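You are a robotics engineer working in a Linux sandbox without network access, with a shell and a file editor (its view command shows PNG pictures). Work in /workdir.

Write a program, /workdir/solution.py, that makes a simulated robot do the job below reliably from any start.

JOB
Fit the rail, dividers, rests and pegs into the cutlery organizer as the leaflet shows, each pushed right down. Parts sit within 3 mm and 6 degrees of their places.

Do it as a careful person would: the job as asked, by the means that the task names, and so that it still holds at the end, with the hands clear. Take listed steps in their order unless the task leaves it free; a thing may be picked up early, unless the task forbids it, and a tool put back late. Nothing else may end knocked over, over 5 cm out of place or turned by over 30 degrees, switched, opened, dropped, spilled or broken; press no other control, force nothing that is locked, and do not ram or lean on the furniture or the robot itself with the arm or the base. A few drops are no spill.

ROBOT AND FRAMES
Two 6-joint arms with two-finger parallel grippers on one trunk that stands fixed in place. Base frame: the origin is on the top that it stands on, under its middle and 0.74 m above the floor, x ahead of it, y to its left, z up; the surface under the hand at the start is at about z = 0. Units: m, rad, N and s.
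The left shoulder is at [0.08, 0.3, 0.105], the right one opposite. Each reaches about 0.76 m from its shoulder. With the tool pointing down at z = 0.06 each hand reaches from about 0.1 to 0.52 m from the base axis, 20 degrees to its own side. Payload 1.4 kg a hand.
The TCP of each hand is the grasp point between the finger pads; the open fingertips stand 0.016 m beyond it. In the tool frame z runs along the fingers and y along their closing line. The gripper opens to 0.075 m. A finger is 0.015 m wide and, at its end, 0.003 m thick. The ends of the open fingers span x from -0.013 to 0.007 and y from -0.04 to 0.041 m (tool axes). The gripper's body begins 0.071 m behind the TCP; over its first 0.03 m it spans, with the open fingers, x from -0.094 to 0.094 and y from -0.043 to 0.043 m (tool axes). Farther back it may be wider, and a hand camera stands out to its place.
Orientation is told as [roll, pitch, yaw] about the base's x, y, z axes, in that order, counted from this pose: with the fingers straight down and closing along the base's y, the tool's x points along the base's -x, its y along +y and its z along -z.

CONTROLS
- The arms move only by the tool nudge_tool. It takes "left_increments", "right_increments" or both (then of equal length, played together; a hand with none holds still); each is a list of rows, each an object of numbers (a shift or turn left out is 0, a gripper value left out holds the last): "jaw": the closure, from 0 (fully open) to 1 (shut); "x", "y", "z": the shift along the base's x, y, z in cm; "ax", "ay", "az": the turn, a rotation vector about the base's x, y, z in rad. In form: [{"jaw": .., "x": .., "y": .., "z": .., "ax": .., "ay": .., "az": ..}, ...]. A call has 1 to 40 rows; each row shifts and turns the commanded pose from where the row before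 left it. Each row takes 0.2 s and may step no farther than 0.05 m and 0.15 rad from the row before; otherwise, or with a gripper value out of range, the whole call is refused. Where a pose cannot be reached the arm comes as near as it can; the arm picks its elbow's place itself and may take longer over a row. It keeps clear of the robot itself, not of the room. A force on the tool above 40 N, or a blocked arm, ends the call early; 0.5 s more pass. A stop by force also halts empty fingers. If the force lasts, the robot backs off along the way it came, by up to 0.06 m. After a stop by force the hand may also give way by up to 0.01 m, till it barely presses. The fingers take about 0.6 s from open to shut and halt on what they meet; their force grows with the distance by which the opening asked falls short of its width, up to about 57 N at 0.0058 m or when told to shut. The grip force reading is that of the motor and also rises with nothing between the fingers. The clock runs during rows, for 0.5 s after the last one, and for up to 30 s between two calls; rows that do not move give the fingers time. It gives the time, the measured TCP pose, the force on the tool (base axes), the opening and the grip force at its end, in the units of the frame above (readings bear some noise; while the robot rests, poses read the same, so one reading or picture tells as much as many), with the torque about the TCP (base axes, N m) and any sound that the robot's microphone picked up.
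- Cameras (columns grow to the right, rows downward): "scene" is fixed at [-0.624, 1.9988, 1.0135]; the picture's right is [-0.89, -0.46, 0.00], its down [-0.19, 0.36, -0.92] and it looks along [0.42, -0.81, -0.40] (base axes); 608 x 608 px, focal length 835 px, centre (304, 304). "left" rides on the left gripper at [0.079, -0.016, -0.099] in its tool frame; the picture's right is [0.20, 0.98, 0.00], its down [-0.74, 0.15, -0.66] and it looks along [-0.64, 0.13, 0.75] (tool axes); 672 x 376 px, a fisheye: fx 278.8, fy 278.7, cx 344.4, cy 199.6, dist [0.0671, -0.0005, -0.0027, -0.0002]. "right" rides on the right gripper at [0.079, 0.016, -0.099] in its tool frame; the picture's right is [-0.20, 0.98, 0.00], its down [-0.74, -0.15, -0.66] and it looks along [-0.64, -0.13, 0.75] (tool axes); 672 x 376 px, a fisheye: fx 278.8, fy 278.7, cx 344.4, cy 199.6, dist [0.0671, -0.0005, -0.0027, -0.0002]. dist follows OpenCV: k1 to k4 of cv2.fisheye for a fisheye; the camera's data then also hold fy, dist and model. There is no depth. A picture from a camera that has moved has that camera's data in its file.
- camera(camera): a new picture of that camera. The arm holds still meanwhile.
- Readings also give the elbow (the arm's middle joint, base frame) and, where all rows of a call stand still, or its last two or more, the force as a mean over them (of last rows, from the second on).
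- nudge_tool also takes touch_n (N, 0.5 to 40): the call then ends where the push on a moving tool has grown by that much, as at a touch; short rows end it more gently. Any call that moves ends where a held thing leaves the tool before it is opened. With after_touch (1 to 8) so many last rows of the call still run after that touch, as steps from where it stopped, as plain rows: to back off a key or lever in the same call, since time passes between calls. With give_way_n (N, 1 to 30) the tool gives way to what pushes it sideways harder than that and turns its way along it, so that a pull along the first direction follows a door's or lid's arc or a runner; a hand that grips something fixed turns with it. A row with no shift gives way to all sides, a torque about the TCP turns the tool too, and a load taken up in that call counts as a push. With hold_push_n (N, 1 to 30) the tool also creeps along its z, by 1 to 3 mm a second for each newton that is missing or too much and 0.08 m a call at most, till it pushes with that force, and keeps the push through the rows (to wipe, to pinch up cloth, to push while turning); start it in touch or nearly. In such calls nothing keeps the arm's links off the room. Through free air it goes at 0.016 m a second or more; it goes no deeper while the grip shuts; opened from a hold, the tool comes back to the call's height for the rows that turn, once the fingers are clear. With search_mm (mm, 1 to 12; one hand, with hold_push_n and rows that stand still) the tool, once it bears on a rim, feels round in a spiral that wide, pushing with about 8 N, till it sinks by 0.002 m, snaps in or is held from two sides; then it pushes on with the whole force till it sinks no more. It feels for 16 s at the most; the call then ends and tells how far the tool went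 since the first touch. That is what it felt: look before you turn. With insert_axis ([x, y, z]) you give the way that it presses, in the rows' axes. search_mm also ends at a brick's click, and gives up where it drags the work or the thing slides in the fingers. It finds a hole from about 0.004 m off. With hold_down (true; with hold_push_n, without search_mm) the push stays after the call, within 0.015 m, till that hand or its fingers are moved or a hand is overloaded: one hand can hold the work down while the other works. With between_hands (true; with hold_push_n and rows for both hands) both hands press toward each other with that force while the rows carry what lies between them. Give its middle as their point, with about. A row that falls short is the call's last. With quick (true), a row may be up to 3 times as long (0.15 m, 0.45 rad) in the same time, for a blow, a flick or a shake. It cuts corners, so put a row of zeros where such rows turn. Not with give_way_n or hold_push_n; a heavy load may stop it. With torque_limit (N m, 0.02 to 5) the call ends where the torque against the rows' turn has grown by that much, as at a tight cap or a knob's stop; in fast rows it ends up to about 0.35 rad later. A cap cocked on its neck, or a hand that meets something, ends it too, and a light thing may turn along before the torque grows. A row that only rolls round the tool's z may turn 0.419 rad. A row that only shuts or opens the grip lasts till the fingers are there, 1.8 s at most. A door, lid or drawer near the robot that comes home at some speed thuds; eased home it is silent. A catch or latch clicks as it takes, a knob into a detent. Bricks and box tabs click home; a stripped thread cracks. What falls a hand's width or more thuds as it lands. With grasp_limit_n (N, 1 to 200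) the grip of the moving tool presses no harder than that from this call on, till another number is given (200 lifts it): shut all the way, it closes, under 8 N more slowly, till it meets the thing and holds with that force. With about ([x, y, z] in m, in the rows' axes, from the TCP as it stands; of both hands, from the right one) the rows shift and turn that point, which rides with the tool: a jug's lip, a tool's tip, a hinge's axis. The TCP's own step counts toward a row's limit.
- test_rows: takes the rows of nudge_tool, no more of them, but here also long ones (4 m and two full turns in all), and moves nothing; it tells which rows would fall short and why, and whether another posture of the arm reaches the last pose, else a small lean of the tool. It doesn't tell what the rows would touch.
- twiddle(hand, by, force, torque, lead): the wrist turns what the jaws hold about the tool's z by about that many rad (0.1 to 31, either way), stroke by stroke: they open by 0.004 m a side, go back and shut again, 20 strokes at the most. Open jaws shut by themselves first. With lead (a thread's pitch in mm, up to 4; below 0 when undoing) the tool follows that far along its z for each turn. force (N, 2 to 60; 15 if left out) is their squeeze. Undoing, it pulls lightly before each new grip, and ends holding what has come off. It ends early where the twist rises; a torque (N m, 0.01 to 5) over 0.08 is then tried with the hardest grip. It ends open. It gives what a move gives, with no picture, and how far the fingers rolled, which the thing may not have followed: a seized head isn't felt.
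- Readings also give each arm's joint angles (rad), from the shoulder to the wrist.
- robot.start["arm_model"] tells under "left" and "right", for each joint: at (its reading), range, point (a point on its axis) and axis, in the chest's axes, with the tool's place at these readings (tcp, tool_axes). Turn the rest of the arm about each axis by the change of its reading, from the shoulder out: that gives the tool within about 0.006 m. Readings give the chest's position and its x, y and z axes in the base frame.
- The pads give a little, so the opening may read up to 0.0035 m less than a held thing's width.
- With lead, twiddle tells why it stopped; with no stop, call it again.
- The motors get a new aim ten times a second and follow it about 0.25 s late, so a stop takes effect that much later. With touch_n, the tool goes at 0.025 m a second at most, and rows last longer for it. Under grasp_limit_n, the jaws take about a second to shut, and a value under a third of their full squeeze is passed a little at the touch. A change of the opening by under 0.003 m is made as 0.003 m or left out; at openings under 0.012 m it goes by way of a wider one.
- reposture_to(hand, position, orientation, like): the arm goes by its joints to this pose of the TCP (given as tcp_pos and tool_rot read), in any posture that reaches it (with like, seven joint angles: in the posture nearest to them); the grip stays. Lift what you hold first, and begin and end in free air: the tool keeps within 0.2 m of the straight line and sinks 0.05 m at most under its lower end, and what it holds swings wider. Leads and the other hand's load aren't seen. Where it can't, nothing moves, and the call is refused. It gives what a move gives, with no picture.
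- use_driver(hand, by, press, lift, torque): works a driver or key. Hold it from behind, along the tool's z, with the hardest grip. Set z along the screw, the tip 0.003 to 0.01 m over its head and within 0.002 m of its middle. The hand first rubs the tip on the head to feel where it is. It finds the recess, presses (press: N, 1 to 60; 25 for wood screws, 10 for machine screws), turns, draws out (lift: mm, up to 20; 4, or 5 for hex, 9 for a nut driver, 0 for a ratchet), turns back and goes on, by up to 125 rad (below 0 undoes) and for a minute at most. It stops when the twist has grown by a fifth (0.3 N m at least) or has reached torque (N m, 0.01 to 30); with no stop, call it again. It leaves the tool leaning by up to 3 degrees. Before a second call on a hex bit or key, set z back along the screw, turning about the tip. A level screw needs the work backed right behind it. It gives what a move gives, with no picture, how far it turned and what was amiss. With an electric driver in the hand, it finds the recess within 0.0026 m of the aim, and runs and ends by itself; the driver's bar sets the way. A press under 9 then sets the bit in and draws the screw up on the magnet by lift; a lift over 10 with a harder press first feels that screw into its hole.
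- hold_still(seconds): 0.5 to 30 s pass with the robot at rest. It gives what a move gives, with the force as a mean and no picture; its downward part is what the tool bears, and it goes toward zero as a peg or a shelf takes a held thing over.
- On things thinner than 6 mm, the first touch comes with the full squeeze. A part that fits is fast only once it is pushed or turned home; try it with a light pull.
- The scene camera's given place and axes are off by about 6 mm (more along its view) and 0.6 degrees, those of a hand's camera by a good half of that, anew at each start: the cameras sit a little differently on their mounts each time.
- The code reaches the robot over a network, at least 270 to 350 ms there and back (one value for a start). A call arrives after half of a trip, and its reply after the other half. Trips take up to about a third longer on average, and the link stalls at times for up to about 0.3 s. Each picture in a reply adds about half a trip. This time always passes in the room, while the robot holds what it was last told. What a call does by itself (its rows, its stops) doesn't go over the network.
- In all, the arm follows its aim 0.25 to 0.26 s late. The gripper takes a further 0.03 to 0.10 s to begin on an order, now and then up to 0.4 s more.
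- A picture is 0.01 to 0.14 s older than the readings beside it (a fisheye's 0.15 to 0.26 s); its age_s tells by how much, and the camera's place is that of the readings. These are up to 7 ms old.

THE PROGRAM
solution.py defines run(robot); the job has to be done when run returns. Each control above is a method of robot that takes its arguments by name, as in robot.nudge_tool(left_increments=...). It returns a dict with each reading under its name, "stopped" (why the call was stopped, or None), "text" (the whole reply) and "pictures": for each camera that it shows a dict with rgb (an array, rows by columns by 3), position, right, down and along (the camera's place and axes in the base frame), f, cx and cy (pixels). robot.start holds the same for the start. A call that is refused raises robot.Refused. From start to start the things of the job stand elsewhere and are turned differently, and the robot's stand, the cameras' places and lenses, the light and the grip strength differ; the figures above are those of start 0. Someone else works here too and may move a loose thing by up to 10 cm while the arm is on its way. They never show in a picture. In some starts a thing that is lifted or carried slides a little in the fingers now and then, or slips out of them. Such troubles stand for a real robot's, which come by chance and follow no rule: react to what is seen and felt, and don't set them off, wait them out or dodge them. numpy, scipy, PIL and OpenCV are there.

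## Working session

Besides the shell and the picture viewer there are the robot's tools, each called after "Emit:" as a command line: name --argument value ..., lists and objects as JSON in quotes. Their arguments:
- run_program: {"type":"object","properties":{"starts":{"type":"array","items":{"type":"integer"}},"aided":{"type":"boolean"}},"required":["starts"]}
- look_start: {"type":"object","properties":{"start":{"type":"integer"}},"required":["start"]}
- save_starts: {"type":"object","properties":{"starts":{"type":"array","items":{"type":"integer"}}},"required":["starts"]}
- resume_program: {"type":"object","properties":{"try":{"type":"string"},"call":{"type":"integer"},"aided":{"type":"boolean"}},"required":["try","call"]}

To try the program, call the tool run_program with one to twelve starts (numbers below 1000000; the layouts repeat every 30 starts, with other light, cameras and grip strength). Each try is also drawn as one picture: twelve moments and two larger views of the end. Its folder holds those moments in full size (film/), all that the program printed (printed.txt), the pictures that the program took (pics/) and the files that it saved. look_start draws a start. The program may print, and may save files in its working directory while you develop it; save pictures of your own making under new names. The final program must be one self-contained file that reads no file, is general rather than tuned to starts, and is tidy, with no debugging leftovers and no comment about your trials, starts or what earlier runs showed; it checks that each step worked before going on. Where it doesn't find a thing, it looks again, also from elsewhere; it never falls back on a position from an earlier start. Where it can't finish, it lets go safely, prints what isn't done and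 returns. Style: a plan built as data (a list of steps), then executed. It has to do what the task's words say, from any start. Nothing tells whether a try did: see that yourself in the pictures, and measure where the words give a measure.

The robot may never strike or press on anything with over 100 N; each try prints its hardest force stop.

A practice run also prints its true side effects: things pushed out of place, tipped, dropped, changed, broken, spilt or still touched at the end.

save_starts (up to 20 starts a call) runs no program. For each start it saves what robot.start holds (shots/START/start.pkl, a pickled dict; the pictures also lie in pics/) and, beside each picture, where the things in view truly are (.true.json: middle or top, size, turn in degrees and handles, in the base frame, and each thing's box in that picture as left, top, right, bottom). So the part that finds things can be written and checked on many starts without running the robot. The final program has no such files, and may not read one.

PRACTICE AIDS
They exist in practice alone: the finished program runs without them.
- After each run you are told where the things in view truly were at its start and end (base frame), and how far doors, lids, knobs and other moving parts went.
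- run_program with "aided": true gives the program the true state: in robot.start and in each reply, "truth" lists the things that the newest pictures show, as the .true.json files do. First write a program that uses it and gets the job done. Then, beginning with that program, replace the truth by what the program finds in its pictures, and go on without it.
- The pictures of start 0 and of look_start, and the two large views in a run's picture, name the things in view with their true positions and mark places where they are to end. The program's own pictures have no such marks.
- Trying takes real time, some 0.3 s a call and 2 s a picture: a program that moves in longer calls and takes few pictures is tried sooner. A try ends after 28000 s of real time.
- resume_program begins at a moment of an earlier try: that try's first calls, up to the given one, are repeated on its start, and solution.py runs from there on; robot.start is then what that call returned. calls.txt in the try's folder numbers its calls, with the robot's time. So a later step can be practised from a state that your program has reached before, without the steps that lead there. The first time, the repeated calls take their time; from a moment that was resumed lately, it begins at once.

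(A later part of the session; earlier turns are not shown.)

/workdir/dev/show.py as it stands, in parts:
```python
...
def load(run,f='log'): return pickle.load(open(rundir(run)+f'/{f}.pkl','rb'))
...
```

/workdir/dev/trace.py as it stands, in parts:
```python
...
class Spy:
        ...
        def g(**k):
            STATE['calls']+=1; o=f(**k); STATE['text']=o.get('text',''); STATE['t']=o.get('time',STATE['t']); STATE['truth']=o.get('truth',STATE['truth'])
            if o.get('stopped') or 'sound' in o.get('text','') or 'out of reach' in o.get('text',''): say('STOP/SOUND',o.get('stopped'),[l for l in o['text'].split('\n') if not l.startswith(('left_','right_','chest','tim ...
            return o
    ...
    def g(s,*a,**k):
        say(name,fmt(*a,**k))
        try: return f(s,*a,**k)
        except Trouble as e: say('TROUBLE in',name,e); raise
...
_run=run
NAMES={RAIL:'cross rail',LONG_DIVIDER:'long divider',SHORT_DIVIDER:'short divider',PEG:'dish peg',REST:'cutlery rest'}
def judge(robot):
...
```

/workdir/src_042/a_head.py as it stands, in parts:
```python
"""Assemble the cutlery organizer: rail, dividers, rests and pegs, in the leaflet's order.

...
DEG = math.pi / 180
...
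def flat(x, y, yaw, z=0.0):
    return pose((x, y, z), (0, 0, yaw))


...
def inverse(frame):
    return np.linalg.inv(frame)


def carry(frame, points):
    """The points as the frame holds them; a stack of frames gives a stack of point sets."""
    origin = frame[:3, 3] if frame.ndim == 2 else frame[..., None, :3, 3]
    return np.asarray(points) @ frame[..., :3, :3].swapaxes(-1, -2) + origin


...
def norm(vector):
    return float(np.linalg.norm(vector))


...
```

```bash
cd /workdir && awk -F'[][ ]' '$2>=745 && $2<=868' runs/042_start120/trace.txt | cut -c1-175 | head -130
```

```text
[745 t1839 p163] thread gate 10 try [0. 0. 0.] read [ 0.1 -0.7 -0.6  0.1 -0.7 -0.6] F[-0.5  0.   8.9] lag -4 met [-0.1 -0.   0.1 -0.1 -0.   0.1] [0, 1]
[746 t1839 p164]    fit organizer 0.68 n900 c1 [ 0.4  0.7 -0.9 -0.  -0.1 -0.1]  
[746 t1839 p164] watch [-0.  -0.1  0.1 -0.  -0.1  0.1] F[-0.5  0.   8.9] w16.7
[750 t1846 p165]    fit organizer 0.68 n900 c4 [-0.9  0.2  1.4  0.1  0.1  0. ]  
[750 t1846 p165]    fit peg 0.82 n138 c1 [ 0.  -0.2 -0.  -0.  -0.  -0. ]  
[750 t1846 p165] inspect 
[755 t1859 p166]    fit organizer 0.76 n900 c2 [ 1.2 -1.1 -0.2 -0.1 -0.2 -0.2]  
[755 t1859 p166]    fit rail 0.82 n636 c1 [ 0.3 -0.1 -0.  -0.   0.  -0. ]  
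[755 t1859 p166]    fit long divider 0.95 n337 c1 [-0.1 -0.   0.   0.  -0.   0.1]  
[755 t1859 p166]    fit long divider 0.91 n331 c3 [-0.1  0.2  0.   0.1  0.   0. ]  
[755 t1859 p166]    fit long divider 0.87 n277 c1 [-0.  -0.   0.   0.1 -0.  -0. ]  
[755 t1859 p166]    fit short divider 0.80 n149 c2 [ 0.3 -0.   0.1  0.  -0.  -0. ]  
[755 t1859 p166]    fit short divider 0.63 n117 c3 [ 0.1 -0.   0.1  0.  -0.  -0. ]  
[755 t1859 p166]    fit rest 0.69 n221 c1 [-0.1  0.1  0.1  0.  -0.   0. ]  
[755 t1859 p166]    fit rest 0.69 n223 c1 [0.2 0.  0.  0.  0.  0.1]  
[755 t1859 p166]    fit rest 0.76 n226 c2 [-0.2 -0.1  0.  -0.  -0.  -0.2]  
[755 t1859 p166]    fit peg 0.54 n119 c1 [-0.2  0.1  0.1  0.1  0.  -0. ]  
[755 t1859 p166]    fit peg 0.21 n120 c0 [-0.  -0.1  0.   0.  -0.   0. ]  REJECT
[755 t1859 p166]    fit peg 0.74 n129 c1 [-0.   0.2 -0.  -0.   0.  -0. ]  
[755 t1859 p166]    fit peg 0.86 n122 c2 [-0.2 -0.3  0.1  0.  -0.  -0. ]  
[755 t1859 p166]    fit peg 0.81 n87 c0 [-0.   0.1  0.  -0.   0.  -0. ]  
[755 t1859 p166]    fit peg 0.86 n127 c1 [ 0.2 -0.2  0.   0.  -0.   0. ]  
[758 t1864 p167]    fit organizer 0.80 n900 c2 [-1.   0.9 -0.1  0.1  0.1  0.1]  
[758 t1864 p167]    fit peg 0.28 n131 c1 [-0.1  0.   0.   0.   0.  -0. ]  REJECT
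[761 t1867 p168]    fit organizer 0.77 n900 c4 [ 0.8 -0.  -0.7  0.1 -0.  -0.2]  
[761 t1867 p168]    fit peg 0.34 n135 c0 [ 0. -0.  0. -0. -0.  0.]  REJECT
[764 t1871 p169]    fit organizer 0.75 n900 c2 [-0.3 -0.3 -0.7 -0.2 -0.  -0. ]  
[764 t1871 p169]    fit peg 0.32 n130 c1 [ 0.1 -0.1 -0.  -0.   0.   0. ]  REJECT
[764 t1871 p169] inspect ['peg 2']
[764 t1871 p169] fit =========== peg 2
[764 t1871 p169] find peg
[767 t1876 p170]    fit organizer 0.77 n900 c1 [ 0.4 -0.5 -0.2 -0.1 -0.1  0.1]  
[767 t1876 p170]    fit peg 0.62 n147 c2 [ 0.3 -0.3 11.7  0.   3.4  0. ] WIDE 
[767 t1876 p170] plan 
[767 t1876 p170] pick peg left cost 7.5 at [371.9 116.2  26.7] tool [ 0.  0. 52.] tilt 0.30
[770 t1880 p171]    fit organizer 0.76 n900 c2 [-0.4  0.2  0.  -0.   0.2 -0.2]  
[770 t1880 p171]    fit peg 0.44 n146 c3 [ 0.5 -0.4 -0.5 -0.  -0.1  0. ]  
[774 t1892 p171] TROUBLE raised the peg isn't where it was
[774 t1892 p171] TROUBLE in pick the peg isn't where it was
[774 t1892 p171] find peg
[777 t1897 p172]    fit organizer 0.75 n900 c2 [ 1.1  0.4 -0.1  0.2 -0.1  0.1]  
[777 t1897 p172]    fit peg 0.36 n80 c8 [ 1.1 -0.1 -0.   0.  -0.   0. ]  REJECT
[780 t1902 p173]    fit organizer 0.71 n900 c2 [ 1.3 -0.1 -0.4  0.  -0.1 -0.2]  
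[780 t1902 p173]    fit peg 0.48 n137 c1 [-0.2  0.3 -0.1  0.  -0.1  0. ]  REJECT
[780 t1902 p173] find_part peg [372.3 116.5  26.2]
[783 t1912 p174]    fit board 0.84 n667 c4 [ 2.1  1.3 -0.9  0.2 -0.4 -0.1]  
[783 t1912 p174] examine [374.7 117.6  20. ]
[786 t1915 p175]    fit organizer 0.70 n900 c3 [-0.1  0.6 -0.6  0.2 -0.1  0.2]  
[786 t1915 p175]    fit peg 0.49 n114 c4 [-7.9 -1.1 10.3 -4.9 17.1  2.1]  REJECT
[791 t1935 p176]    fit organizer 0.66 n900 c4 [-0.3  1.3  0.8  0.5  0.   0. ]  
[791 t1935 p176]    fit peg 0.56 n85 c23 [ 0.3 10.  13.5 15.2 -6.7  6.8]  
[791 t1935 p176]    glint 0.00 [374.7 110.9  27.4]
[791 t1935 p176]    glint 0.00 [394.2 171.2   9.8]
[796 t1951 p177]    fit organizer 0.68 n900 c3 [ 0.6  0.3 -0.6 -0.2 -0.3  0.1]  
[796 t1951 p177]    fit board 0.89 n577 c11 [-0.8  0.1 -0.6  0.1  0.  -0.1]  
[796 t1951 p177]    fit peg 0.27 n53 c10 [-1.1  6.4 -4.4 -1.3 -0.2 -0.9]  REJECT
[796 t1951 p177]    fit peg 0.44 n109 c13 [  3.7   0.  -11.2   0.   -0.7  -0. ]  REJECT
[799 t1960 p178]    fit organizer 0.72 n900 c2 [ 1.1  0.3 -0.2  0.2 -0.2  0.1]  
[799 t1960 p178]    fit peg 0.52 n81 c21 [-2.1  0.  14.8  0.   6.  -0. ]  REJECT
[799 t1960 p178] examine -> False organizer [374.7 111.   27.4] tilt 106
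[802 t1965 p179]    fit board 0.78 n900 c2 [ 0.1 -1.   1.7 -0.2  0.  -0. ]  
[805 t1970 p180]    fit board 0.00 n0 c0 [ 0.  0.  0. -0.  0. -0.]  REJECT
[805 t1970 p180] examine [329.2 269.7  20. ]
[808 t1975 p181]    fit organizer 0.70 n900 c1 [ 0.3  0.6  0.8  0.1 -0.1  0. ]  
[808 t1975 p181] examine -> False organizer [374.7 111.   27.4] tilt 106
[808 t1975 p181] examine [311.5 327.1  20. ]
[811 t1979 p182]    fit organizer 0.73 n900 c8 [ 0.1 -1.9  2.  -0.4 -0.   0.2]  
[811 t1979 p182] examine -> False organizer [374.7 111.   27.4] tilt 106
[811 t1979 p182] examine [359.1 342.1  20. ]
[814 t1985 p183]    fit organizer 0.69 n900 c4 [ 0.5  0.3 -0.6 -0.1  0.1 -0.3]  
[814 t1985 p183] examine -> False organizer [374.7 111.   27.4] tilt 106
[814 t1985 p183] examine [293.2 387.3  20. ]
[817 t1990 p184]    fit organizer 0.75 n900 c2 [ 0.1  0.6  1.6 -0.1 -0.1  0.1]  
[817 t1990 p184]    fit rack 0.87 n523 c2 [ 0.   0.7 -0.2 -0.1 -0.  -0. ]  
[817 t1990 p184] examine -> False organizer [374.7 110.9  27.4] tilt 106
[822 t2002 p185]    fit board 0.92 n803 c5 [-2.1  0.6  0.1 -0.1  0.5  0.1]  
[822 t2002 p185] examine [372.7 124.5  20. ]
[827 t2013 p186]    fit organizer 0.69 n900 c3 [-0.4 -1.3 -0.1 -0.2  0.3 -0.1]  
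[827 t2013 p186]    fit rack 0.92 n401 c2 [ 0.2 -0.2 -0.4 -0.   0.  -0. ]  
[827 t2013 p186]    fit peg 0.31 n150 c4 [ 4.6 -5.3  0.  -0.   0.  -0.4]  REJECT
[830 t2019 p187]    fit organizer 0.69 n900 c5 [ 1.   1.1 -0.6  0.3 -0.3 -0. ]  
[830 t2019 p187]    fit peg 0.49 n84 c8 [-1.4  0.   8.5  0.  -1.6 -0. ]  REJECT
[834 t2031 p188]    fit organizer 0.67 n900 c2 [-0.4  0.5 -0.3  0.2  0.2  0.1]  
[834 t2031 p188]    fit peg 0.75 n156 c35 [-3.8 -3.8 11.4  1.2 22.8 21.1]  
[837 t2036 p189]    fit organizer 0.68 n900 c4 [ 0.3  1.2 -0.3  0.2 -0.1  0.2]  
[837 t2036 p189]    fit peg 0.71 n111 c10 [-13.5  -6.2   2.6   0.9   1.1   5.1] WIDE 
[837 t2036 p189] examine -> True organizer [369.9 117.1  22.8] tilt 24
[837 t2036 p189] plan 
[837 t2036 p189] pick peg left cost 15.9 at [369.9 117.1  22.8] tool [-9.7  2.6 54. ] tilt 0.67
[841 t2051 p190]    fit organizer 0.72 n900 c4 [-0.8  0.7 -0.9  0.  -0.   0.3]  
[841 t2051 p190]    fit peg 0.64 n155 c2 [-0.4 -0.4  1.5 -0.2  0.1 -1.2]  
[844 t2058 p191]    fit organizer 0.73 n900 c2 [ 0.7  0.6  0.3  0.2 -0.1 -0. ]  
[844 t2058 p191]    fit peg 0.77 n82 c1 [-0.8  0.1  0.3  0.1  0.1 -0. ]  
[846 t2066 p192]    fit peg 0.83 n77 c3 [-0.1  0.2 -0.  -0.1 -0.1  0. ]  
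[846 t2066 p192] pick done, slid [-0.  -0.5 -0.  -0.   0.  -0.3] w16.7
[846 t2066 p192] put 
[846 t2066 p192] destination organizer [371.7 115.8  15.4]
[848 t2070 p192] insert organizer [371.7 115.8  15.4]
[849 t2070 p193]    fit organizer 0.75 n900 c2 [ 0.5  1.1 -0.4  0.2  0.1  0.1]  
[849 t2070 p193]    fit peg 0.91 n75 c3 [-0.   0.2  0.   0.2 -0.1  0. ]  
[849 t2070 p193] watch [-1.4  0.8 83.4 -1.4  0.8 83.4] F[ 0.8 -0.1  1. ] w16.7
[851 t2080 p194]    fit organizer 0.72 n900 c1 [-0.8 -0.4 -0.   0.   0.1  0. ]  
[851 t2080 p194]    fit peg 0.76 n76 c3 [ 0.   0.2 -0.  -0.  -0.1  0. ]  
[851 t2080 p194] watch [ 0.6 -0.1 15.6  0.6 -0.1 15.6] F[-1.3  2.2 -1.2] w16.7
[858 t2099 p194] thread gate 10 try [0. 0. 0.] read [ 1.3  0.3 -0.2  1.3  0.3 -0.2] F[-1.2 -3.   7.5] lag -12 met [ 0.5 -0.2  0.5  0.5 -0.2  0.5] [0, 1]
[859 t2099 p195]    fit organizer 0.69 n900 c1 [-0.7  0.3 -0.3 -0.  -0.   0.1]  
[859 t2099 p195]    fit peg 0.72 n76 c0 [ 0.  -0.  -0.  -0.1  0.   0. ]  
[859 t2099 p195] watch [ 0.6 -0.1  0.   0.6 -0.1  0. ] F[-1.2 -3.   7.5] w16.7
[863 t2106 p196]    fit organizer 0.74 n900 c1 [ 0.4 -0.2  0.1  0.1 -0.   0. ]  
[863 t2106 p196]    fit peg 0.69 n156 c1 [ 0.2  0.   0.1 -0.   0.  -0. ]  
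[867 t2114 p196] END organizer [306.2 211.6  29.8] yaw -73.5 tilt 0.0
[867 t2114 p196] END rack [311.9 521.5  10.2] yaw -0.8 tilt 0.1
[867 t2114 p196] END board [ 303.9 -119.8   10.1] yaw -0.8 tilt 0.1
[867 t2114 p196] END rail [365.7 229.   37.5] yaw -73.4 tilt 0.0
[867 t2114 p196] END long divider [271.5 328.8  37.6] yaw 16.5 tilt 0.2
[867 t2114 p196] END long divider [288.  273.1  37.6] yaw 16.4 tilt 0.0
[867 t2114 p196] END long divider [304.7 217.2  37.5] yaw 16.3 tilt 0.1
[867 t2114 p196] END short divider [424.3 122.9  37.4] yaw 16.9 tilt 0.2
[867 t2114 p196] END short divider [406.5 182.1  37.4] yaw 16.8 tilt 0.1
[867 t2114 p196] END peg [262.6 174.7  48.4] yaw 1.5 tilt 0.1
[867 t2114 p196] END peg [304.8 187.2  48.4] yaw 1.5 tilt 0.1
[867 t2114 p196] END peg [359.5 158.2  48.4] yaw 106.5 tilt 0.1
[867 t2114 p196] END peg [300.1  48.6  48.3] yaw 61.5 tilt 0.0
[867 t2114 p196] END peg [341.9  61.1  48.3] yaw 16.5 tilt 0.0
[867 t2114 p196] END peg [371.8 115.9  48.3] yaw 46.5 tilt 0.1
[867 t2114 p196] END rest [289.1 303.3  30.5] yaw -74.0 tilt 0.0
[867 t2114 p196] END rest [272.1 361.   30.5] yaw -73.5 tilt 0.0
[867 t2114 p196] END rest [305.7 247.8  30.4] yaw 106.4 tilt 0.1
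```

```bash
cd /workdir && awk '/=========== peg 2/{c++} c==1{print} /=========== peg 3/{exit}' runs/042_start120/trace.txt | cut -c1-175; cd dev; cat show.py; cat > tr.py <<'EOF'
from show import *
# usage: tr.py RUN name x y(mm) : true pose of the nearest thing of that name, when it changes
L=load(sys.argv[1]); p=np.array([float(sys.argv[3]),float(sys.argv[4])])/1000; last=None
for i,e in enumerate(L):
    T=[t for t in e['truth'] or [] if t['name']==sys.argv[2] and norm(np.array(t['centre'][:2])-p)<float(sys.argv[5])/1000]
    if T:
        s=sorted((tuple(np.round(np.array(t['centre'])*1000)),round(t['yaw']),round(t['tilt'])) for t in T); s=[(tuple(map(int,a)),b,c) for a,b,c in s]
        if s!=last: print(i,e['call'],s); last=s
EOF
python3 tr.py 042_120 'dish peg' 371 116 25
```

```text
[599 t1463 p128] fit =========== peg 2
[599 t1463 p128] plan 
[599 t1463 p128] pick peg left cost 7.1 at [314.6 -64.9  15.4] tool [ 0.  0. 52.] tilt 0.38
[602 t1473 p129]    fit board 0.77 n900 c2 [-0.9 -1.2 -0.3 -0.1  0.  -0.2]  
[602 t1473 p129]    fit peg 0.83 n157 c1 [ 0.1 -0.   0.1  0.1  0.   0. ]  
[605 t1480 p130]    fit board 0.78 n900 c4 [ 0.9  0.9 -0.5 -0.   0.   0.2]  
[605 t1480 p130]    fit peg 0.92 n80 c1 [ 0.   0.2  0.5  0.2 -0.1  0. ]  
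[607 t1486 p131]    fit peg 0.66 n80 c1 [-0.2  0.  -0.  -0.   0.  -0. ]  
[607 t1486 p131] pick done, slid [-0.1  0.3  0.   1.8 -0.1 -1.5] w16.7
[607 t1486 p131] put 
[607 t1486 p131] destination organizer [371.6 115.8  15.4]
[609 t1492 p131] insert organizer [371.6 115.8  15.4]
[610 t1492 p132]    fit organizer 0.80 n900 c2 [-0.7  0.4 -0.5  0.1 -0.   0.1]  
[610 t1492 p132]    fit peg 0.75 n79 c1 [-0.1  0.   0.1 -0.1 -0.  -0. ]  
[610 t1492 p132] watch [-1.7  1.9 82.1 -1.7  1.9 82.1] F[ 3.2 -2.3  1.6] w16.7
[613 t1504 p133]    fit organizer 0.81 n900 c1 [ 0.3  0.3  0.2  0.   0.1 -0.1]  
[613 t1504 p133]    fit peg 0.76 n87 c12 [ 1.8 -5.5 -6.8 -5.1 -1.4  0.1] WIDE 
[613 t1504 p133] watch [ 1.7 -6.1  7.4  1.7 -6.1  7.4] F[-0.8  0.5 -0.8] w16.7
[615 t1508 p134]    fit organizer 0.80 n900 c1 [ 0.1  0.1 -0.2  0.1 -0.1  0.1]  
[615 t1508 p134]    fit peg 0.76 n87 c2 [ 0.2 -0.1 -0.   0.  -0.  -0. ]  
[615 t1508 p134] watch [ 0.3 -0.8 14.7  0.3 -0.8 14.7] F[ 0.8  0.8 -0.2] w16.7
[624 t1533 p134] thread gate 10 try [0. 0. 0.] read [ 0.1 -0.3  3.1  0.1 -0.3  3.1] F[0.2 0.6 7.3] lag -2 met [0.2 0.9 3.3 0.2 0.9 3.3] [0, 1]
[625 t1533 p135]    fit organizer 0.82 n899 c1 [ 0.  -0.1 -0.3 -0.  -0.   0. ]  
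[625 t1533 p135]    fit peg 0.76 n87 c2 [ 0.1  0.1  0.  -0.  -0.  -0. ]  
[625 t1533 p135] watch [ 0.1 -0.2  3.5  0.1 -0.2  3.5] F[0.2 0.6 7.3] w16.7
[629 t1540 p136]    fit organizer 0.78 n900 c1 [ 0.4  0.2  0.1  0.  -0.1 -0.1]  
[629 t1540 p136]    fit peg 0.46 n154 c5 [ 1.3  0.2  0.  -0.   0.   0. ]  
[629 t1540 p136] fit =========== peg 3
from lib import *
SH={'organizer':TRAY,'rack':RACK,'board':BOARD,'rail':RAIL,'long divider':LONG_DIVIDER,'short divider':SHORT_DIVIDER,'peg':PEG,'rest':REST}
def rundir(run): return '/workdir/runs/%s_start%s'%tuple(run.split('_'))
def load(run,f='log'): return pickle.load(open(rundir(run)+f'/{f}.pkl','rb'))
def pic(e):
    d=dict(e['data'],rgb=cv2.imdecode(e['jpg'],1)); p=Picture(d); p.cover_gripper(e['mount'],e['opening']); return p
class N: pass
def view(e,cam=None):
    h=N(); h.camera=N(); h.camera.own=e['mount']; h.camera.frame=e['cam'] if cam is None else cam; h.opening=e['opening']
    return View(h,dict(e['data'],rgb=cv2.imdecode(e['jpg'],1)))
def draw(L,i,k=1.3,crop=None,lines=True):
    e=L[i]; p=pic(e); C=inverse(e['cam'])
    al=[(SH[n],C@f) for n,f in e['things'] if f[2,3]>-0.5]
    return overlay(p,[(s,f,(0,255,0) if j<3 else(0,0,255),C[:3,2],al[:j]+al[j+1:]) for j,(s,f) in enumerate(al)] if lines else [],k=k,crop=crop,label=str(i))
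def model_of(f):
    T=f['things']; k=f['thing']; return [(SH[T[k][0]],I4)]+[(SH[n],inverse(T[k][1])@g) for (n,g),p in zip(T,f['parents']) if p==k]
def screens_of(f):
    T=f['things']; k=f['thing']; C=inverse(f['cam']); return [(SH[n],C@g) for j,((n,g),p) in enumerate(zip(T,f['parents'])) if j!=k and p!=k]
def backing(e,f,k=1.0,crop=None,label=''):
    p=pic(e); C=inverse(f['cam']); c=Contour(p,model_of(f),f['frame'],C[:3,2],screens_of(f),900)
    im=overlay(p,[],k=k)
    if len(c.places)>=12:
        px,nr,_=c.at(f['frame']); off,cl=p.find_edges(px,nr,c.signed,c.layer,1.2); s=np.minimum(2*cl,1)*np.exp(-0.5*(off/0.6)**2)
        for (u,v),q,sg in zip((px+0.5)*k-0.5,s,c.signed): cv2.circle(im,(int(round(u)),int(round(v))),1,(0,255,0) if q>0.5 else (0,0,255) if sg else (255,0,255),-1)
    if crop: x0,y0,x1,y1=[int(v*k) for v in crop]; im=im[y0:y1,x0:x1].copy()
    cv2.putText(im,'%s %.2f n%d'%(label,f['support'],f['count']),(5,15),0,0.5,(0,255,255),1); return im
if __name__=='__main__':
    L=load(sys.argv[1]); print(len(L))
    k=float(sys.argv[2]); crop=eval(os.environ.get('CROP','None'))
    one=lambda i: backing(L[int(i.split(':')[0])],L[int(i.split(':')[0])]['fits'][int(i.split(':')[1])],k,crop,i) if ':' in i else draw(L,int(i.rstrip('r')),k,crop,not i.endswith('r'))
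    mont([one(i) for i in sys.argv[3:]],'/workdir/pics/a.png',int(os.environ.get('COLS',2)))
132 610 [((368, 115, 124), 5, 1)]
133 613 [((370, 117, 56), 6, 2)]
134 615 [((368, 116, 64), 5, 4)]
135 625 [((367, 116, 53), 5, 4)]
136 629 [((378, 123, 50), -7, 22)]
172 777 [((379, 121, 50), 16, 24)]
191 844 [((379, 121, 50), 17, 24)]
192 846 [((380, 121, 110), 17, 24)]
193 849 [((370, 116, 126), 26, 0)]
194 851 [((370, 117, 59), 26, 0)]
195 859 [((370, 116, 43), 25, 1)]
196 863 [((370, 117, 43), 25, 0)]
```

```bash
cd /workdir/dev && python3 - <<'EOF'
from show import *
L=load('042_120')
for i in (131,132,133,134,135):
    print(i,[(L[i]['things'][f['thing']][0],round(f['support'],2),f['count'],round(f['cost'],1),f['wide']) for f in L[i]['fits']])
EOF
CROP="(230,90,450,330)" COLS=4 python3 show.py 042_120 2.2 132r 133r 133:1 133:2 133:3 134r 135r 136; sed -n 95,248p ../src/c_vision.py
```

```text
131 [('peg', np.float64(0.66), 80, np.float64(1.4), False), ('peg', np.float64(0.81), 82, np.float64(3.1), True), ('peg', np.float64(0.82), 82, np.float64(7.9), True)]
132 [('organizer', np.float64(0.8), 900, np.float64(1.6), False), ('organizer', np.float64(0.8), 900, np.float64(0.5), True), ('peg', np.float64(0.75), 79, np.float64(0.5), False), ('peg', np.float64(0.85), 80, np.float64(2.9), True), ('peg', np.float64(0.85), 80, np.float64(7.5), True)]
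133 [('organizer', np.float64(0.81), 900, np.float64(1.0), False), ('organizer', np.float64(0.82), 900, np.float64(0.3), True), ('peg', np.float64(0.61), 80, np.float64(4.4), False), ('peg', np.float64(0.76), 87, np.float64(11.7), True), ('peg', np.float64(0.71), 93, np.float64(12.4), True)]
134 [('organizer', np.float64(0.8), 900, np.float64(0.7), False), ('organizer', np.float64(0.8), 900, np.float64(0.3), True), ('peg', np.float64(0.76), 87, np.float64(1.6), False), ('peg', np.float64(0.75), 93, np.float64(4.2), True), ('peg', np.float64(0.75), 91, np.float64(10.9), True), ('peg', np.float64(0.67), 80, np.float64(0.7), True)]
135 [('organizer', np.float64(0.82), 899, np.float64(0.8), False), ('organizer', np.float64(0.82), 900, np.float64(0.7), True), ('peg', np.float64(0.76), 87, np.float64(1.5), False), ('peg', np.float64(0.75), 81, np.float64(2.2), True), ('peg', np.float64(0.73), 83, np.float64(4.1), True), ('peg', np.float64(0.81), 82, np.float64(10.7), True)]
197
        span = round(1.5 / step)
        change = norms(colour[:, span:] - colour[:, :-span])
        contrast = change / (norms(colour[:, span:] + colour[:, :-span]) / 2 + 40)
        wrong_way = signed[:, None] & (level[:, span:] - level[:, :-span] < -0.02)
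        offsets = (offsets[span:] + offsets[:-span])[1:-1] / 2
        before, peak, after = change[:, :-2], change[:, 1:-1], change[:, 2:]
        clear = np.clip((contrast[:, 1:-1] - 0.025) / 0.06, 0, 1) * (peak >= before) * (peak > after)
        clear *= np.where(wrong_way[:, 1:-1], 0.15, 1) * np.sqrt(peak / (peak.max(1, keepdims=True) + 1e-6))
        best = np.arange(len(pixels)), (clear * np.exp(-0.5 * (offsets / (0.7 * reach)) ** 2)).argmax(1)
        vertex = 0.5 * (before - after)[best] / np.minimum((before - 2 * peak + after)[best], -1e-6)
        return offsets[best[1]] + step * np.clip(vertex, -1, 1), clear[best]


class Fit:
    """A model's pose in the camera's frame, how well the picture bears it out, and how sharp it is."""

    def __init__(self, frame, support=0.0, count=0, information=np.zeros((6, 6)), cost=0.0):
        self.frame, self.support, self.count, self.information, self.cost = frame, support, count, information, cost

    @property
    def merit(self):
        return self.support * self.count / (self.count + 15) - 0.004 * self.cost

    @property
    def sure(self):
        return self.support > 0.85 and self.cost < 12

    def beats(self, other):
        return self.count > PLAIN and self.merit > max(other.merit + 0.025 + 5.5 / self.count, 0.48)


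class Contour:
    """The visible edge points of a model at one pose, spaced evenly in the picture.

    A model is a list of (shape, pose in the model's frame). `screens` are the other solids
    that may hide it, as (shape, pose in the camera's frame).
    """

    def __init__(self, picture, model, frame, up, screens, limit):
        self.picture = picture
        pieces = []
        for shape, local in model:
            back = inverse(frame @ local)
            places, steps, bright = shape.outline(back[:3, 3], back[:3, :3] @ up)
            pieces.append((carry(local, places), steps @ local[:3, :3].T, bright @ local[:3, :3].T,
                           np.full(len(places), TONES.index(shape.tone))))
        places, steps, bright, tones = map(np.concatenate, zip(*pieces))
        points = carry(frame, places)
        pixels = picture.project(points)
        lengths = norms(picture.project(points + steps @ frame[:3, :3].T) - pixels)
        lengths *= picture.open_at(pixels) & (points[:, 2] > 0.02)
        keep = self._thin(lengths, max(1.5, lengths.sum() / (2.5 * limit)))
        for shape, where in [(shape, frame @ local) for shape, local in model] + list(screens):
            back = inverse(where)
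            keep = keep[~shape.hides(carry(back, points[keep]), back[:3, 3])]
        keep = keep[self._thin(np.ones(len(keep)), max(1, len(keep) / limit))]
        self.places, self.steps, self.bright = places[keep], steps[keep], bright[keep]
        self.signed = self.bright.any(1)
        self.layer = (tones[keep, None] * (0, picture.size[1])).astype(np.float32)

    @staticmethod
    def _thin(lengths, spacing):
        return np.flatnonzero(np.diff(np.floor(np.cumsum(lengths) / spacing), prepend=0))

    def at(self, frame):
        """Pixels, their normals toward the bright side, and the pixels' change with a twist of the pose."""
        points = carry(frame, self.places)
        pixels = self.picture.project(points)
        by_shift = np.stack([(self.picture.project(points + 1e-5 * way) - pixels) / 1e-5 for way in np.eye(3)], 2)
        in_picture = by_shift @ frame[:3, :3]
        normals = unit(np.einsum("nij,nj->ni", in_picture, self.steps))[:, ::-1] * (1, -1)
        normals[np.einsum("ni,nij,nj->n", normals, in_picture, self.bright) < 0] *= -1
        return pixels, normals, np.concatenate([np.cross(points[:, None], by_shift), by_shift], 2)


def fit_model(picture, model, guess, doubt, up, screens=(), draws=4000, starts=5):
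    """Fit the model near `guess` (covariance `doubt`); all poses and `up` are in the camera's frame."""
    contour = Contour(picture, model, guess, up, screens, 260)
    if len(contour.places) < 12:
        return Fit(guess)
    doubt = doubt + 1e-12 * np.eye(6)
    fits = [refine(picture, model, start, guess, doubt, up, screens, (5, 3, 2), 300)
            for start in rough_poses(picture, contour, guess, doubt, draws, starts)]
    best = max(fits, key=lambda fit: fit.merit)
    return refine(picture, model, best.frame, guess, doubt, up, screens, (2, 1.5, 1.2), 900)


def distinct(trials, values, gauge, count, apart):
    """The best few trials that lie this far apart, by the given gauge."""
    chosen = []
    while len(chosen) < count and np.isfinite(values.max()):
        chosen.append(trials[values.argmax()])
        gaps = trials - chosen[-1]
        values = np.where(((gaps @ gauge) * gaps).sum(1) > apart ** 2, values, -np.inf)
    return np.array(chosen)


def rough_poses(picture, contour, guess, doubt, draws, starts):
    """Try many poses on the blurred picture and give the best few that differ."""
    pixels, normals, motion = contour.at(guess)
    root = np.linalg.cholesky(doubt)
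    motion = (motion @ root).reshape(-1, 6).astype(np.float32)
    gauge = motion.T @ motion / len(pixels)
    random = np.random.default_rng(1)

    def scores(trials, blur):
        moved = (trials.astype(np.float32) @ motion.T).reshape(len(trials), -1, 2) + pixels.astype(np.float32)
        np.clip(moved[..., 1], 0, picture.size[1] - 1, out=moved[..., 1])
        slope = cv2.remap(picture.slopes(blur), moved + contour.layer, None, cv2.INTER_NEAREST)
        across = slope[..., 0] * normals[:, 0].astype(np.float32) + slope[..., 1] * normals[:, 1].astype(np.float32)
        return (across * np.where(contour.signed, abs(across), 0.5 * across)).mean(1) - 0.003 * (trials ** 2).sum(1)

    if np.trace(gauge) < 2 ** 2:
        return [guess]
    trials = 1.2 * random.standard_normal((draws, 6))
    trials[0] = 0
    leaders = distinct(trials, scores(trials, 3.5 if np.trace(gauge) > 8 ** 2 else 2), gauge, 4 * starts, 4)
    for blur, width in ((3.5, 2.5), (2, 1.5), (2, 1), (1.2, 0.7)):
        near = np.linalg.cholesky(np.linalg.inv(gauge / width ** 2 + 2 * np.eye(6)))
        trials = leaders[:, None] + random.standard_normal((len(leaders), 60, 6)) @ near.T
        trials[:, 0] = leaders
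        values = scores(trials.reshape(-1, 6), blur).reshape(len(leaders), -1)
        leaders = trials[np.arange(len(leaders)), values.argmax(1)]
    return [untwist(root @ trial) @ guess for trial in distinct(leaders, values.max(1), gauge, starts, 2.5)]


def refine(picture, model, frame, guess, doubt, up, screens, reaches, limit):
    """Pull the pose onto the nearest edges, by robust least squares.

    A seventh unknown lets all edges lie a little toward their bright side, as bevels and blur make them seem to.
    """
    contour = Contour(picture, model, frame, up, screens, limit)
    if len(contour.places) < 12:
        return Fit(frame)
    prior, bias = np.eye(7), 0.0
    prior[:6, :6] = np.linalg.inv(doubt)
    for reach in reaches:
        pixels, normals, motion = contour.at(frame)
        rows = np.einsum("ni,nij->nj", normals, motion)
        per_mm = norms(rows[:, 3:]) * MM
        rows = np.column_stack([rows, contour.signed * np.hypot(0.2, 0.1 * per_mm)])
        pixels = pixels + bias * rows[:, 6:] * normals
        offsets, clear = picture.find_edges(pixels, normals, contour.signed, contour.layer, reach)
        away, step = np.append(twist(frame @ inverse(guess)), bias), np.zeros(7)
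        width = np.hypot(0.3 * reach, 0.2 * per_mm)
        for _ in range(5):
            weights = min(1.4, 140 / len(pixels)) * clear * (width / (width ** 2 + (offsets - rows @ step) ** 2)) ** 2
            information = rows.T @ (rows * weights[:, None])
            step = np.linalg.solve(information + prior, rows.T @ (weights * offsets) - prior @ away)
        frame, bias = untwist(step[:6]) @ frame, bias + step[6]
    closeness = np.exp(-0.5 * (offsets - rows @ step) ** 2 / (0.55 ** 2 + (0.2 * per_mm) ** 2))
    support = np.average(np.minimum(2 * clear, 1) * closeness, weights=np.where(contour.signed, 1, 0.6))
    information -= np.outer(information[6], information[6]) / (information[6, 6] + 1)
    return Fit(frame, support, len(pixels), information[:6, :6], (away + step) @ prior @ (away + step))
```

View /workdir/pics/a.png

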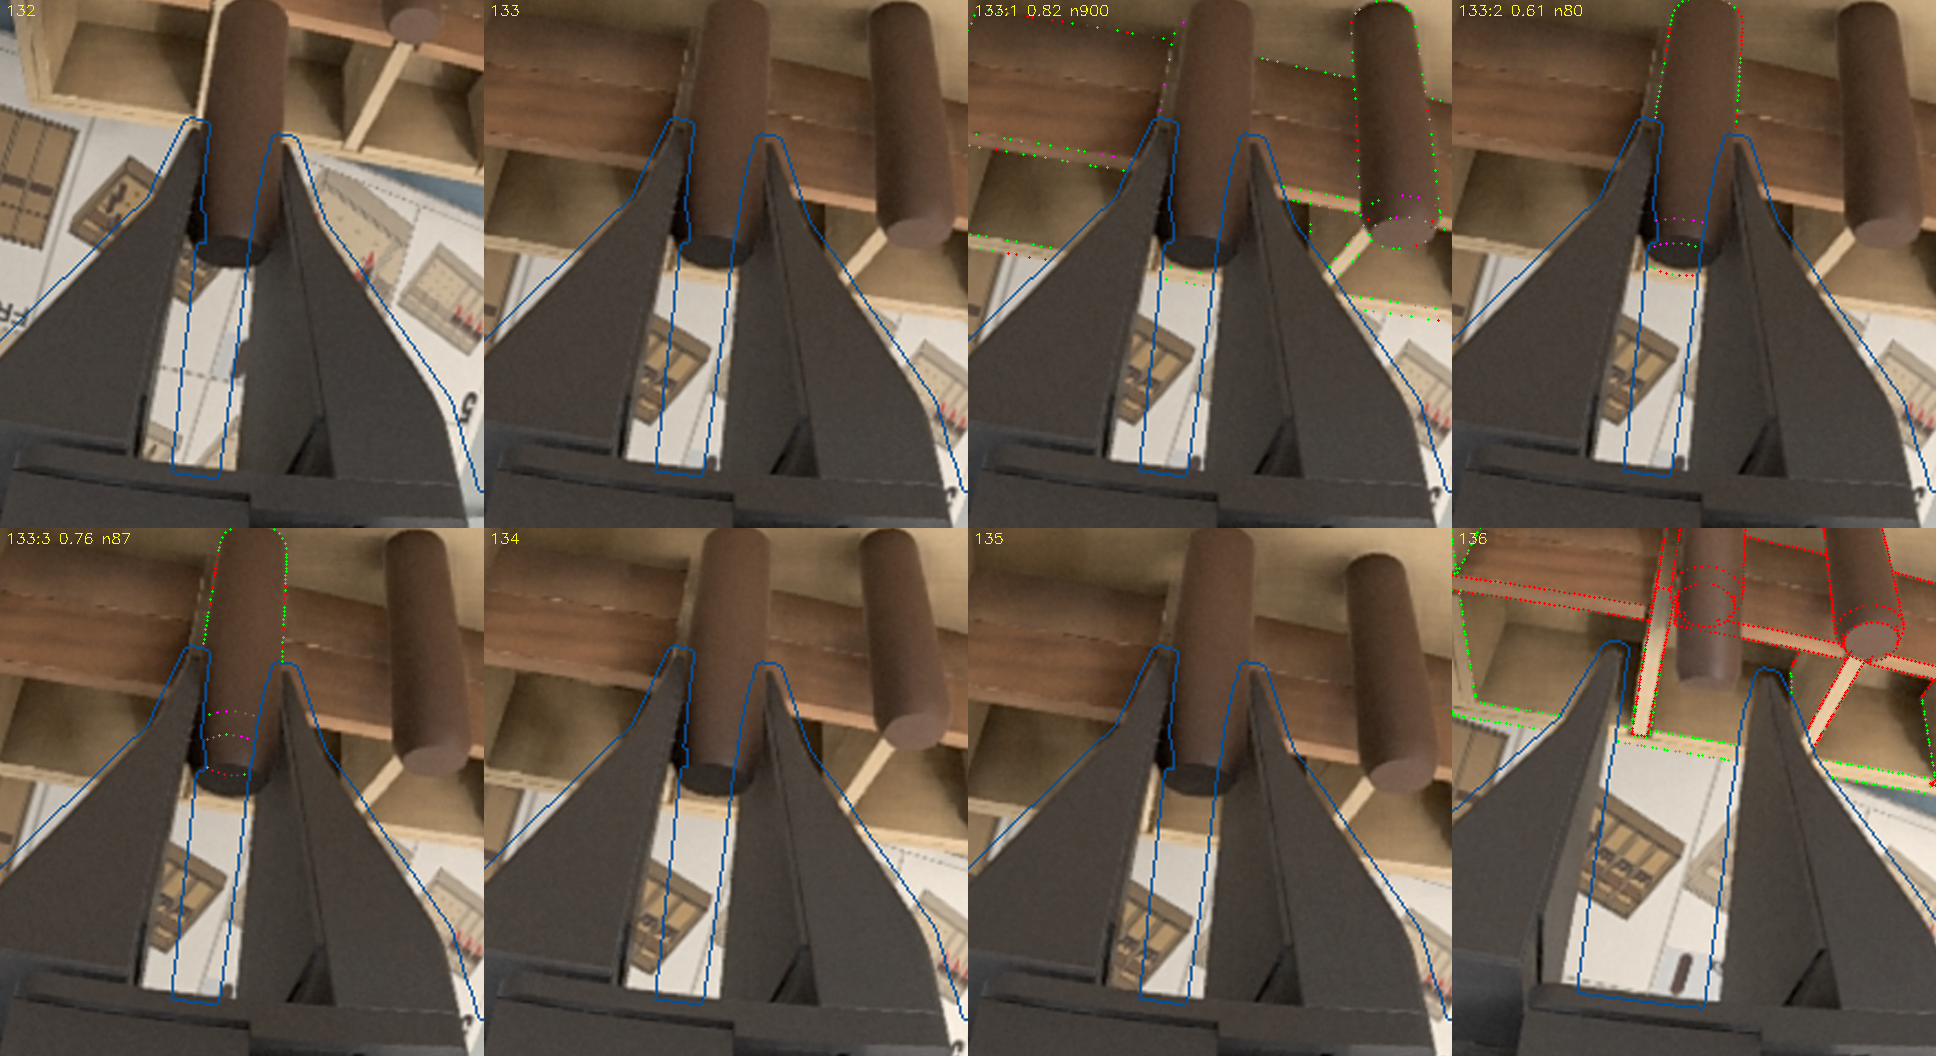

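```bash
cd /workdir && ls runs | sed 's/_start.*//' | uniq -c | tail -14 | tr '\n' ' '; cat > dev/s1.py <<'EOF'
import sys,glob,re,numpy as np,collections
rel=collections.defaultdict(list); H=collections.defaultdict(list); ins=collections.defaultdict(list)
for f in sorted(sum([glob.glob(f'/workdir/runs/{r}_start*/trace.txt') for r in sys.argv[1:]],[])):
    L=open(f).read().split('\n'); run=f.split('/')[-2]; lastw=None; insp=False; where=None
    for i,l in enumerate(L):
        m=re.search(r'\] insert (\w+)',l)
        if m: where=m.group(1)
        m=re.search(r'watch \[([^\]]*)\]',l)
        if m: lastw=(i,[float(x) for x in m.group(1).split()],int(re.search(r' p(\d+)\]',l).group(1)))
        m=re.search(r' p(\d+)\]\s+fit (peg|rest|rail|long divider|short divider) ([\d.]+) n(\d+)',l)
        if m and lastw and int(m.group(1))==lastw[2]+1 and i+1<len(L) and re.search(r'=====|\] plan|\] inspect|TROUBLE raised',L[i+1]) and i-lastw[0]<5:
            rel[m.group(2),where].append((float(m.group(3)),run,m.group(1))); H[m.group(2),where].append((max(lastw[1][2],lastw[1][5]),run,m.group(1)))
        if l.endswith('inspect '): insp=True
        elif 'inspect [' in l: insp=False
        if insp and m: ins[m.group(2)].append((float(m.group(3)),run,m.group(1)))
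for name,D in (('release',rel),('height',H),('inspect',ins)):
    print(name)
    for k,v in D.items():
        a=np.array([x[0] for x in v]); print(' ',k,len(v),np.percentile(a,[0,1,5,25,50,75,95,99,100]).round(2), [(x[0],x[1][:3]+x[1][9:],x[2]) for x in sorted(v,reverse=name=='height')[:3]])
EOF
python3 dev/s1.py 030 031 032 033 042
```

```text
     12 029       8 030       8 031       6 032      12 033       1 034       3 035       1 036       1 037       1 038       1 039       1 040       6 041      12 042 release
  ('rail', 'organizer') 32 [0.54 0.56 0.61 0.69 0.72 0.76 0.78 0.8  0.8 ] [(0.54, '03118', '52'), (0.6, '0324', '51'), (0.61, '03121', '31')]
  ('long divider', 'organizer') 80 [0.71 0.71 0.72 0.78 0.84 0.9  0.93 0.95 0.95] [(0.71, '03014', '27'), (0.71, '042122', '44'), (0.71, '042122', '58')]
  ('long divider', 'None') 9 [0.72 0.72 0.74 0.79 0.89 0.92 0.92 0.92 0.92] [(0.72, '0324', '198'), (0.76, '03128', '41'), (0.79, '0324', '144')]
  ('short divider', 'organizer') 38 [0.68 0.69 0.73 0.79 0.83 0.86 0.87 0.88 0.88] [(0.68, '042122', '66'), (0.72, '042122', '74'), (0.73, '03123', '99')]
  ('rail', 'None') 1 [0.83 0.83 0.83 0.83 0.83 0.83 0.83 0.83 0.83] [(0.83, '03124', '38')]
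  ('short divider', 'None') 21 [0.63 0.63 0.65 0.68 0.72 0.8  0.85 0.85 0.85] [(0.63, '03215', '265'), (0.65, '03215', '351'), (0.66, '042118', '53')]
  ('rest', 'organizer') 36 [0.53 0.53 0.55 0.58 0.62 0.72 0.8  0.81 0.81] [(0.53, '042112', '104'), (0.54, '042115', '70'), (0.55, '042113', '133')]
  ('rest', 'board') 17 [0.61 0.63 0.7  0.75 0.79 0.82 0.83 0.85 0.85] [(0.61, '042120', '113'), (0.72, '042121', '110'), (0.73, '042116', '128')]
  ('peg', 'organizer') 72 [0.46 0.53 0.64 0.71 0.78 0.82 0.85 0.86 0.87] [(0.46, '042120', '136'), (0.56, '042117', '149'), (0.6, '042119', '145')]
  ('rest', 'None') 4 [0.77 0.77 0.77 0.78 0.8  0.81 0.83 0.83 0.83] [(0.77, '042112', '89'), (0.79, '042115', '91'), (0.8, '042122', '96')]
  ('peg', 'None') 1 [0.44 0.44 0.44 0.44 0.44 0.44 0.44 0.44 0.44] [(0.44, '042122', '159')]
height
  ('rail', 'organizer') 32 [-0.8  -0.77 -0.59 -0.02  0.45  0.92  2.45  3.83  4.2 ] [(4.2, '042117', '50'), (3.0, '03123', '52'), (2.0, '0306', '19')]
  ('long divider', 'organizer') 80 [-3.3  -2.04 -1.6  -0.43  0.65  1.27  2.3   2.52  2.6 ] [(2.6, '03210', '80'), (2.5, '0324', '152'), (2.5, '0303', '42')]
  ('long divider', 'None') 9 [ 8.1   8.11  8.14  8.3   8.9   9.5  10.48 10.74 10.8 ] [(10.8, '03210', '38'), (10.0, '03128', '47'), (9.5, '042122', '50')]
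  ('short divider', 'organizer') 38 [-1.4  -1.36 -1.13 -0.6  -0.05  0.65  2.57  4.07  4.7 ] [(4.7, '042112', '59'), (3.0, '03118', '97'), (2.5, '03116', '127')]
  ('rail', 'None') 1 [8.4 8.4 8.4 8.4 8.4 8.4 8.4 8.4 8.4] [(8.4, '03124', '38')]
  ('short divider', 'None') 21 [ 7.5   7.5   7.5   8.5   8.9   9.3  10.1  10.34 10.4 ] [(10.4, '042116', '62'), (10.1, '042120', '67'), (10.0, '03215', '351')]
  ('rest', 'organizer') 36 [-1.   -0.93 -0.8  -0.6  -0.3   0.22  0.8   1.38  1.7 ] [(1.7, '042116', '121'), (0.8, '042121', '89'), (0.8, '042121', '103')]
  ('rest', 'board') 17 [-0.9  -0.88 -0.82 -0.3   0.1   0.4   0.52  0.58  0.6 ] [(0.6, '042115', '98'), (0.5, '042117', '111'), (0.4, '042122', '103')]
  ('peg', 'organizer') 72 [-8.2  -2.52 -0.1   0.1   0.2   0.3   0.4   1.37  3.5 ] [(3.5, '042120', '136'), (0.5, '042118', '132'), (0.4, '042121', '132')]
  ('rest', 'None') 4 [-1.5  -1.48 -1.42 -1.12 -0.5   0.22  0.76  0.87  0.9 ] [(0.9, '042119', '95'), (-0.0, '042122', '96'), (-1.0, '042115', '91')]
  ('peg', 'None') 1 [-0.2 -0.2 -0.2 -0.2 -0.2 -0.2 -0.2 -0.2 -0.2] [(-0.2, '042122', '159')]
inspect
  rail 18 [0.73 0.73 0.73 0.78 0.81 0.82 0.85 0.86 0.86] [(0.73, '03116', '128'), (0.73, '03210', '117'), (0.76, '042117', '182')]
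  long divider 54 [0.78 0.79 0.82 0.9  0.94 0.96 0.97 0.97 0.98] [(0.78, '03121', '88'), (0.79, '042121', '161'), (0.81, '042121', '161')]
  short divider 36 [0.63 0.64 0.7  0.81 0.86 0.9  0.93 0.95 0.95] [(0.63, '042120', '166'), (0.66, '042117', '182'), (0.72, '042118', '161')]
  rest 40 [0.   0.   0.   0.58 0.66 0.7  0.76 0.77 0.78] [(0.0, '042114', '144'), (0.0, '042119', '153'), (0.0, '042119', '153')]
  peg 82 [0.   0.   0.01 0.65 0.73 0.78 0.86 0.9  0.99] [(0.0, '042114', '144'), (0.0, '042118', '161'), (0.0, '042119', '153')]
```

```bash
cd /workdir/dev && cat > s2.py <<'EOF'
from show import *
TN={'peg':'dish peg','rest':'cutlery rest'}; CZ={'peg':0.0279,'rest':0.0099}
def merit(f): return f['support']*f['count']/(f['count']+15)-0.004*f['cost']
n=0
for d in sorted(sum([glob.glob(f'/workdir/runs/{r}_start*') for r in sys.argv[1:]],[])):
    run=os.path.basename(d).replace('_start','_'); L=load(run)
    for i,e in enumerate(L):
        if e['load'] is None or e['things'][e['load']][0] not in TN: continue
        name=e['things'][e['load']][0]; F=[f for f in e['fits'] if f['thing']==e['load']]
        if not F: continue
        n+=1; st=F[0]
        W=[f for f in F[1:] if f['count']>40 and merit(f)>max(merit(st)+0.025+5.5/f['count'],0.48)]
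        if not W: continue
        def err(f):
            T=[t for t in e['truth'] if t['name']=='cutlery organizer']
            P=f['cam']@f['frame']
            if T and any(g['thing']==0 for g in e['fits']): P=flat(*T[0]['centre'][:2],T[0]['yaw']*DEG)@inverse(f['things'][0][1])@P
            c=carry(P,(0,0,CZ[name])); U=[np.array(t['centre']) for t in e['truth'] if t['name']==TN[name]]
            return min((c-u for u in U),key=norm)*1000 if U else np.zeros(3)
        print(run,i,name,'tray' if any(g['thing']==0 for g in e['fits']) else '    ','still %.2f'%st['support'],err(st).round(1),' | '.join('%.2f c%.0f mv%.1f %s'%(f['support'],f['cost'],norm(carry(f['frame'],(0,0,CZ[name]))-carry(st['frame'],(0,0,CZ[name])))*1000,err(f).round(1)) for f in W))
print(n)
EOF
python3 s2.py 042 | cut -c1-200
```

```text
042_114 67 rest tray still 0.54 [ 1.  -0.9  4.6] 0.76 c2 mv6.0 [ 0.5  1.2 -1. ] | 0.83 c5 mv5.0 [0.5 1.2 0.1]
042_116 101 rest tray still 0.59 [-1.3 -0.1  0.8] 0.73 c5 mv3.2 [-1.1 -0.9 -2.2] | 0.73 c9 mv3.1 [-1.1 -0.9 -2.2]
042_116 132 rest tray still 0.50 [-1.   0.1  5.5] 0.80 c0 mv6.1 [-0.7 -0.4 -0.6] | 0.80 c3 mv6.1 [-0.7 -0.4 -0.6]
042_117 116 rest tray still 0.59 [ 0.2 -0.   2.5] 0.70 c3 mv3.7 [ 0.1  1.4 -0.9] | 0.71 c7 mv3.8 [ 0.1  1.5 -0.9]
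042_119 130 peg tray still 0.58 [-0.6  0.2 -0.1] 0.80 c3 mv8.3 [-0.7  2.9 -8. ]
042_120 131 peg      still 0.66 [-0.9 -0.2  1.5] 0.81 c3 mv1.9 [-0.6 -1.1 -0.1] | 0.82 c8 mv2.0 [-0.5 -1.2 -0.2]
042_120 133 peg tray still 0.61 [-0.8 -1.1  1.6] 0.76 c12 mv7.5 [ 2.2 -0.1 -5.1]
042_120 147 peg tray still 0.41 [-1.  -1.1  0.2] 0.60 c4 mv7.0 [-0.2  2.6 -5.7]
042_120 148 peg tray still 0.53 [ 0.8  2.3 -6.8] 0.73 c10 mv2.9 [-0.1 -0.5 -6.8] | 0.78 c23 mv4.8 [ 0.2  0.1 -2.5] | 0.88 c2 mv7.2 [-0.2 -0.7 -0.3]
612
```

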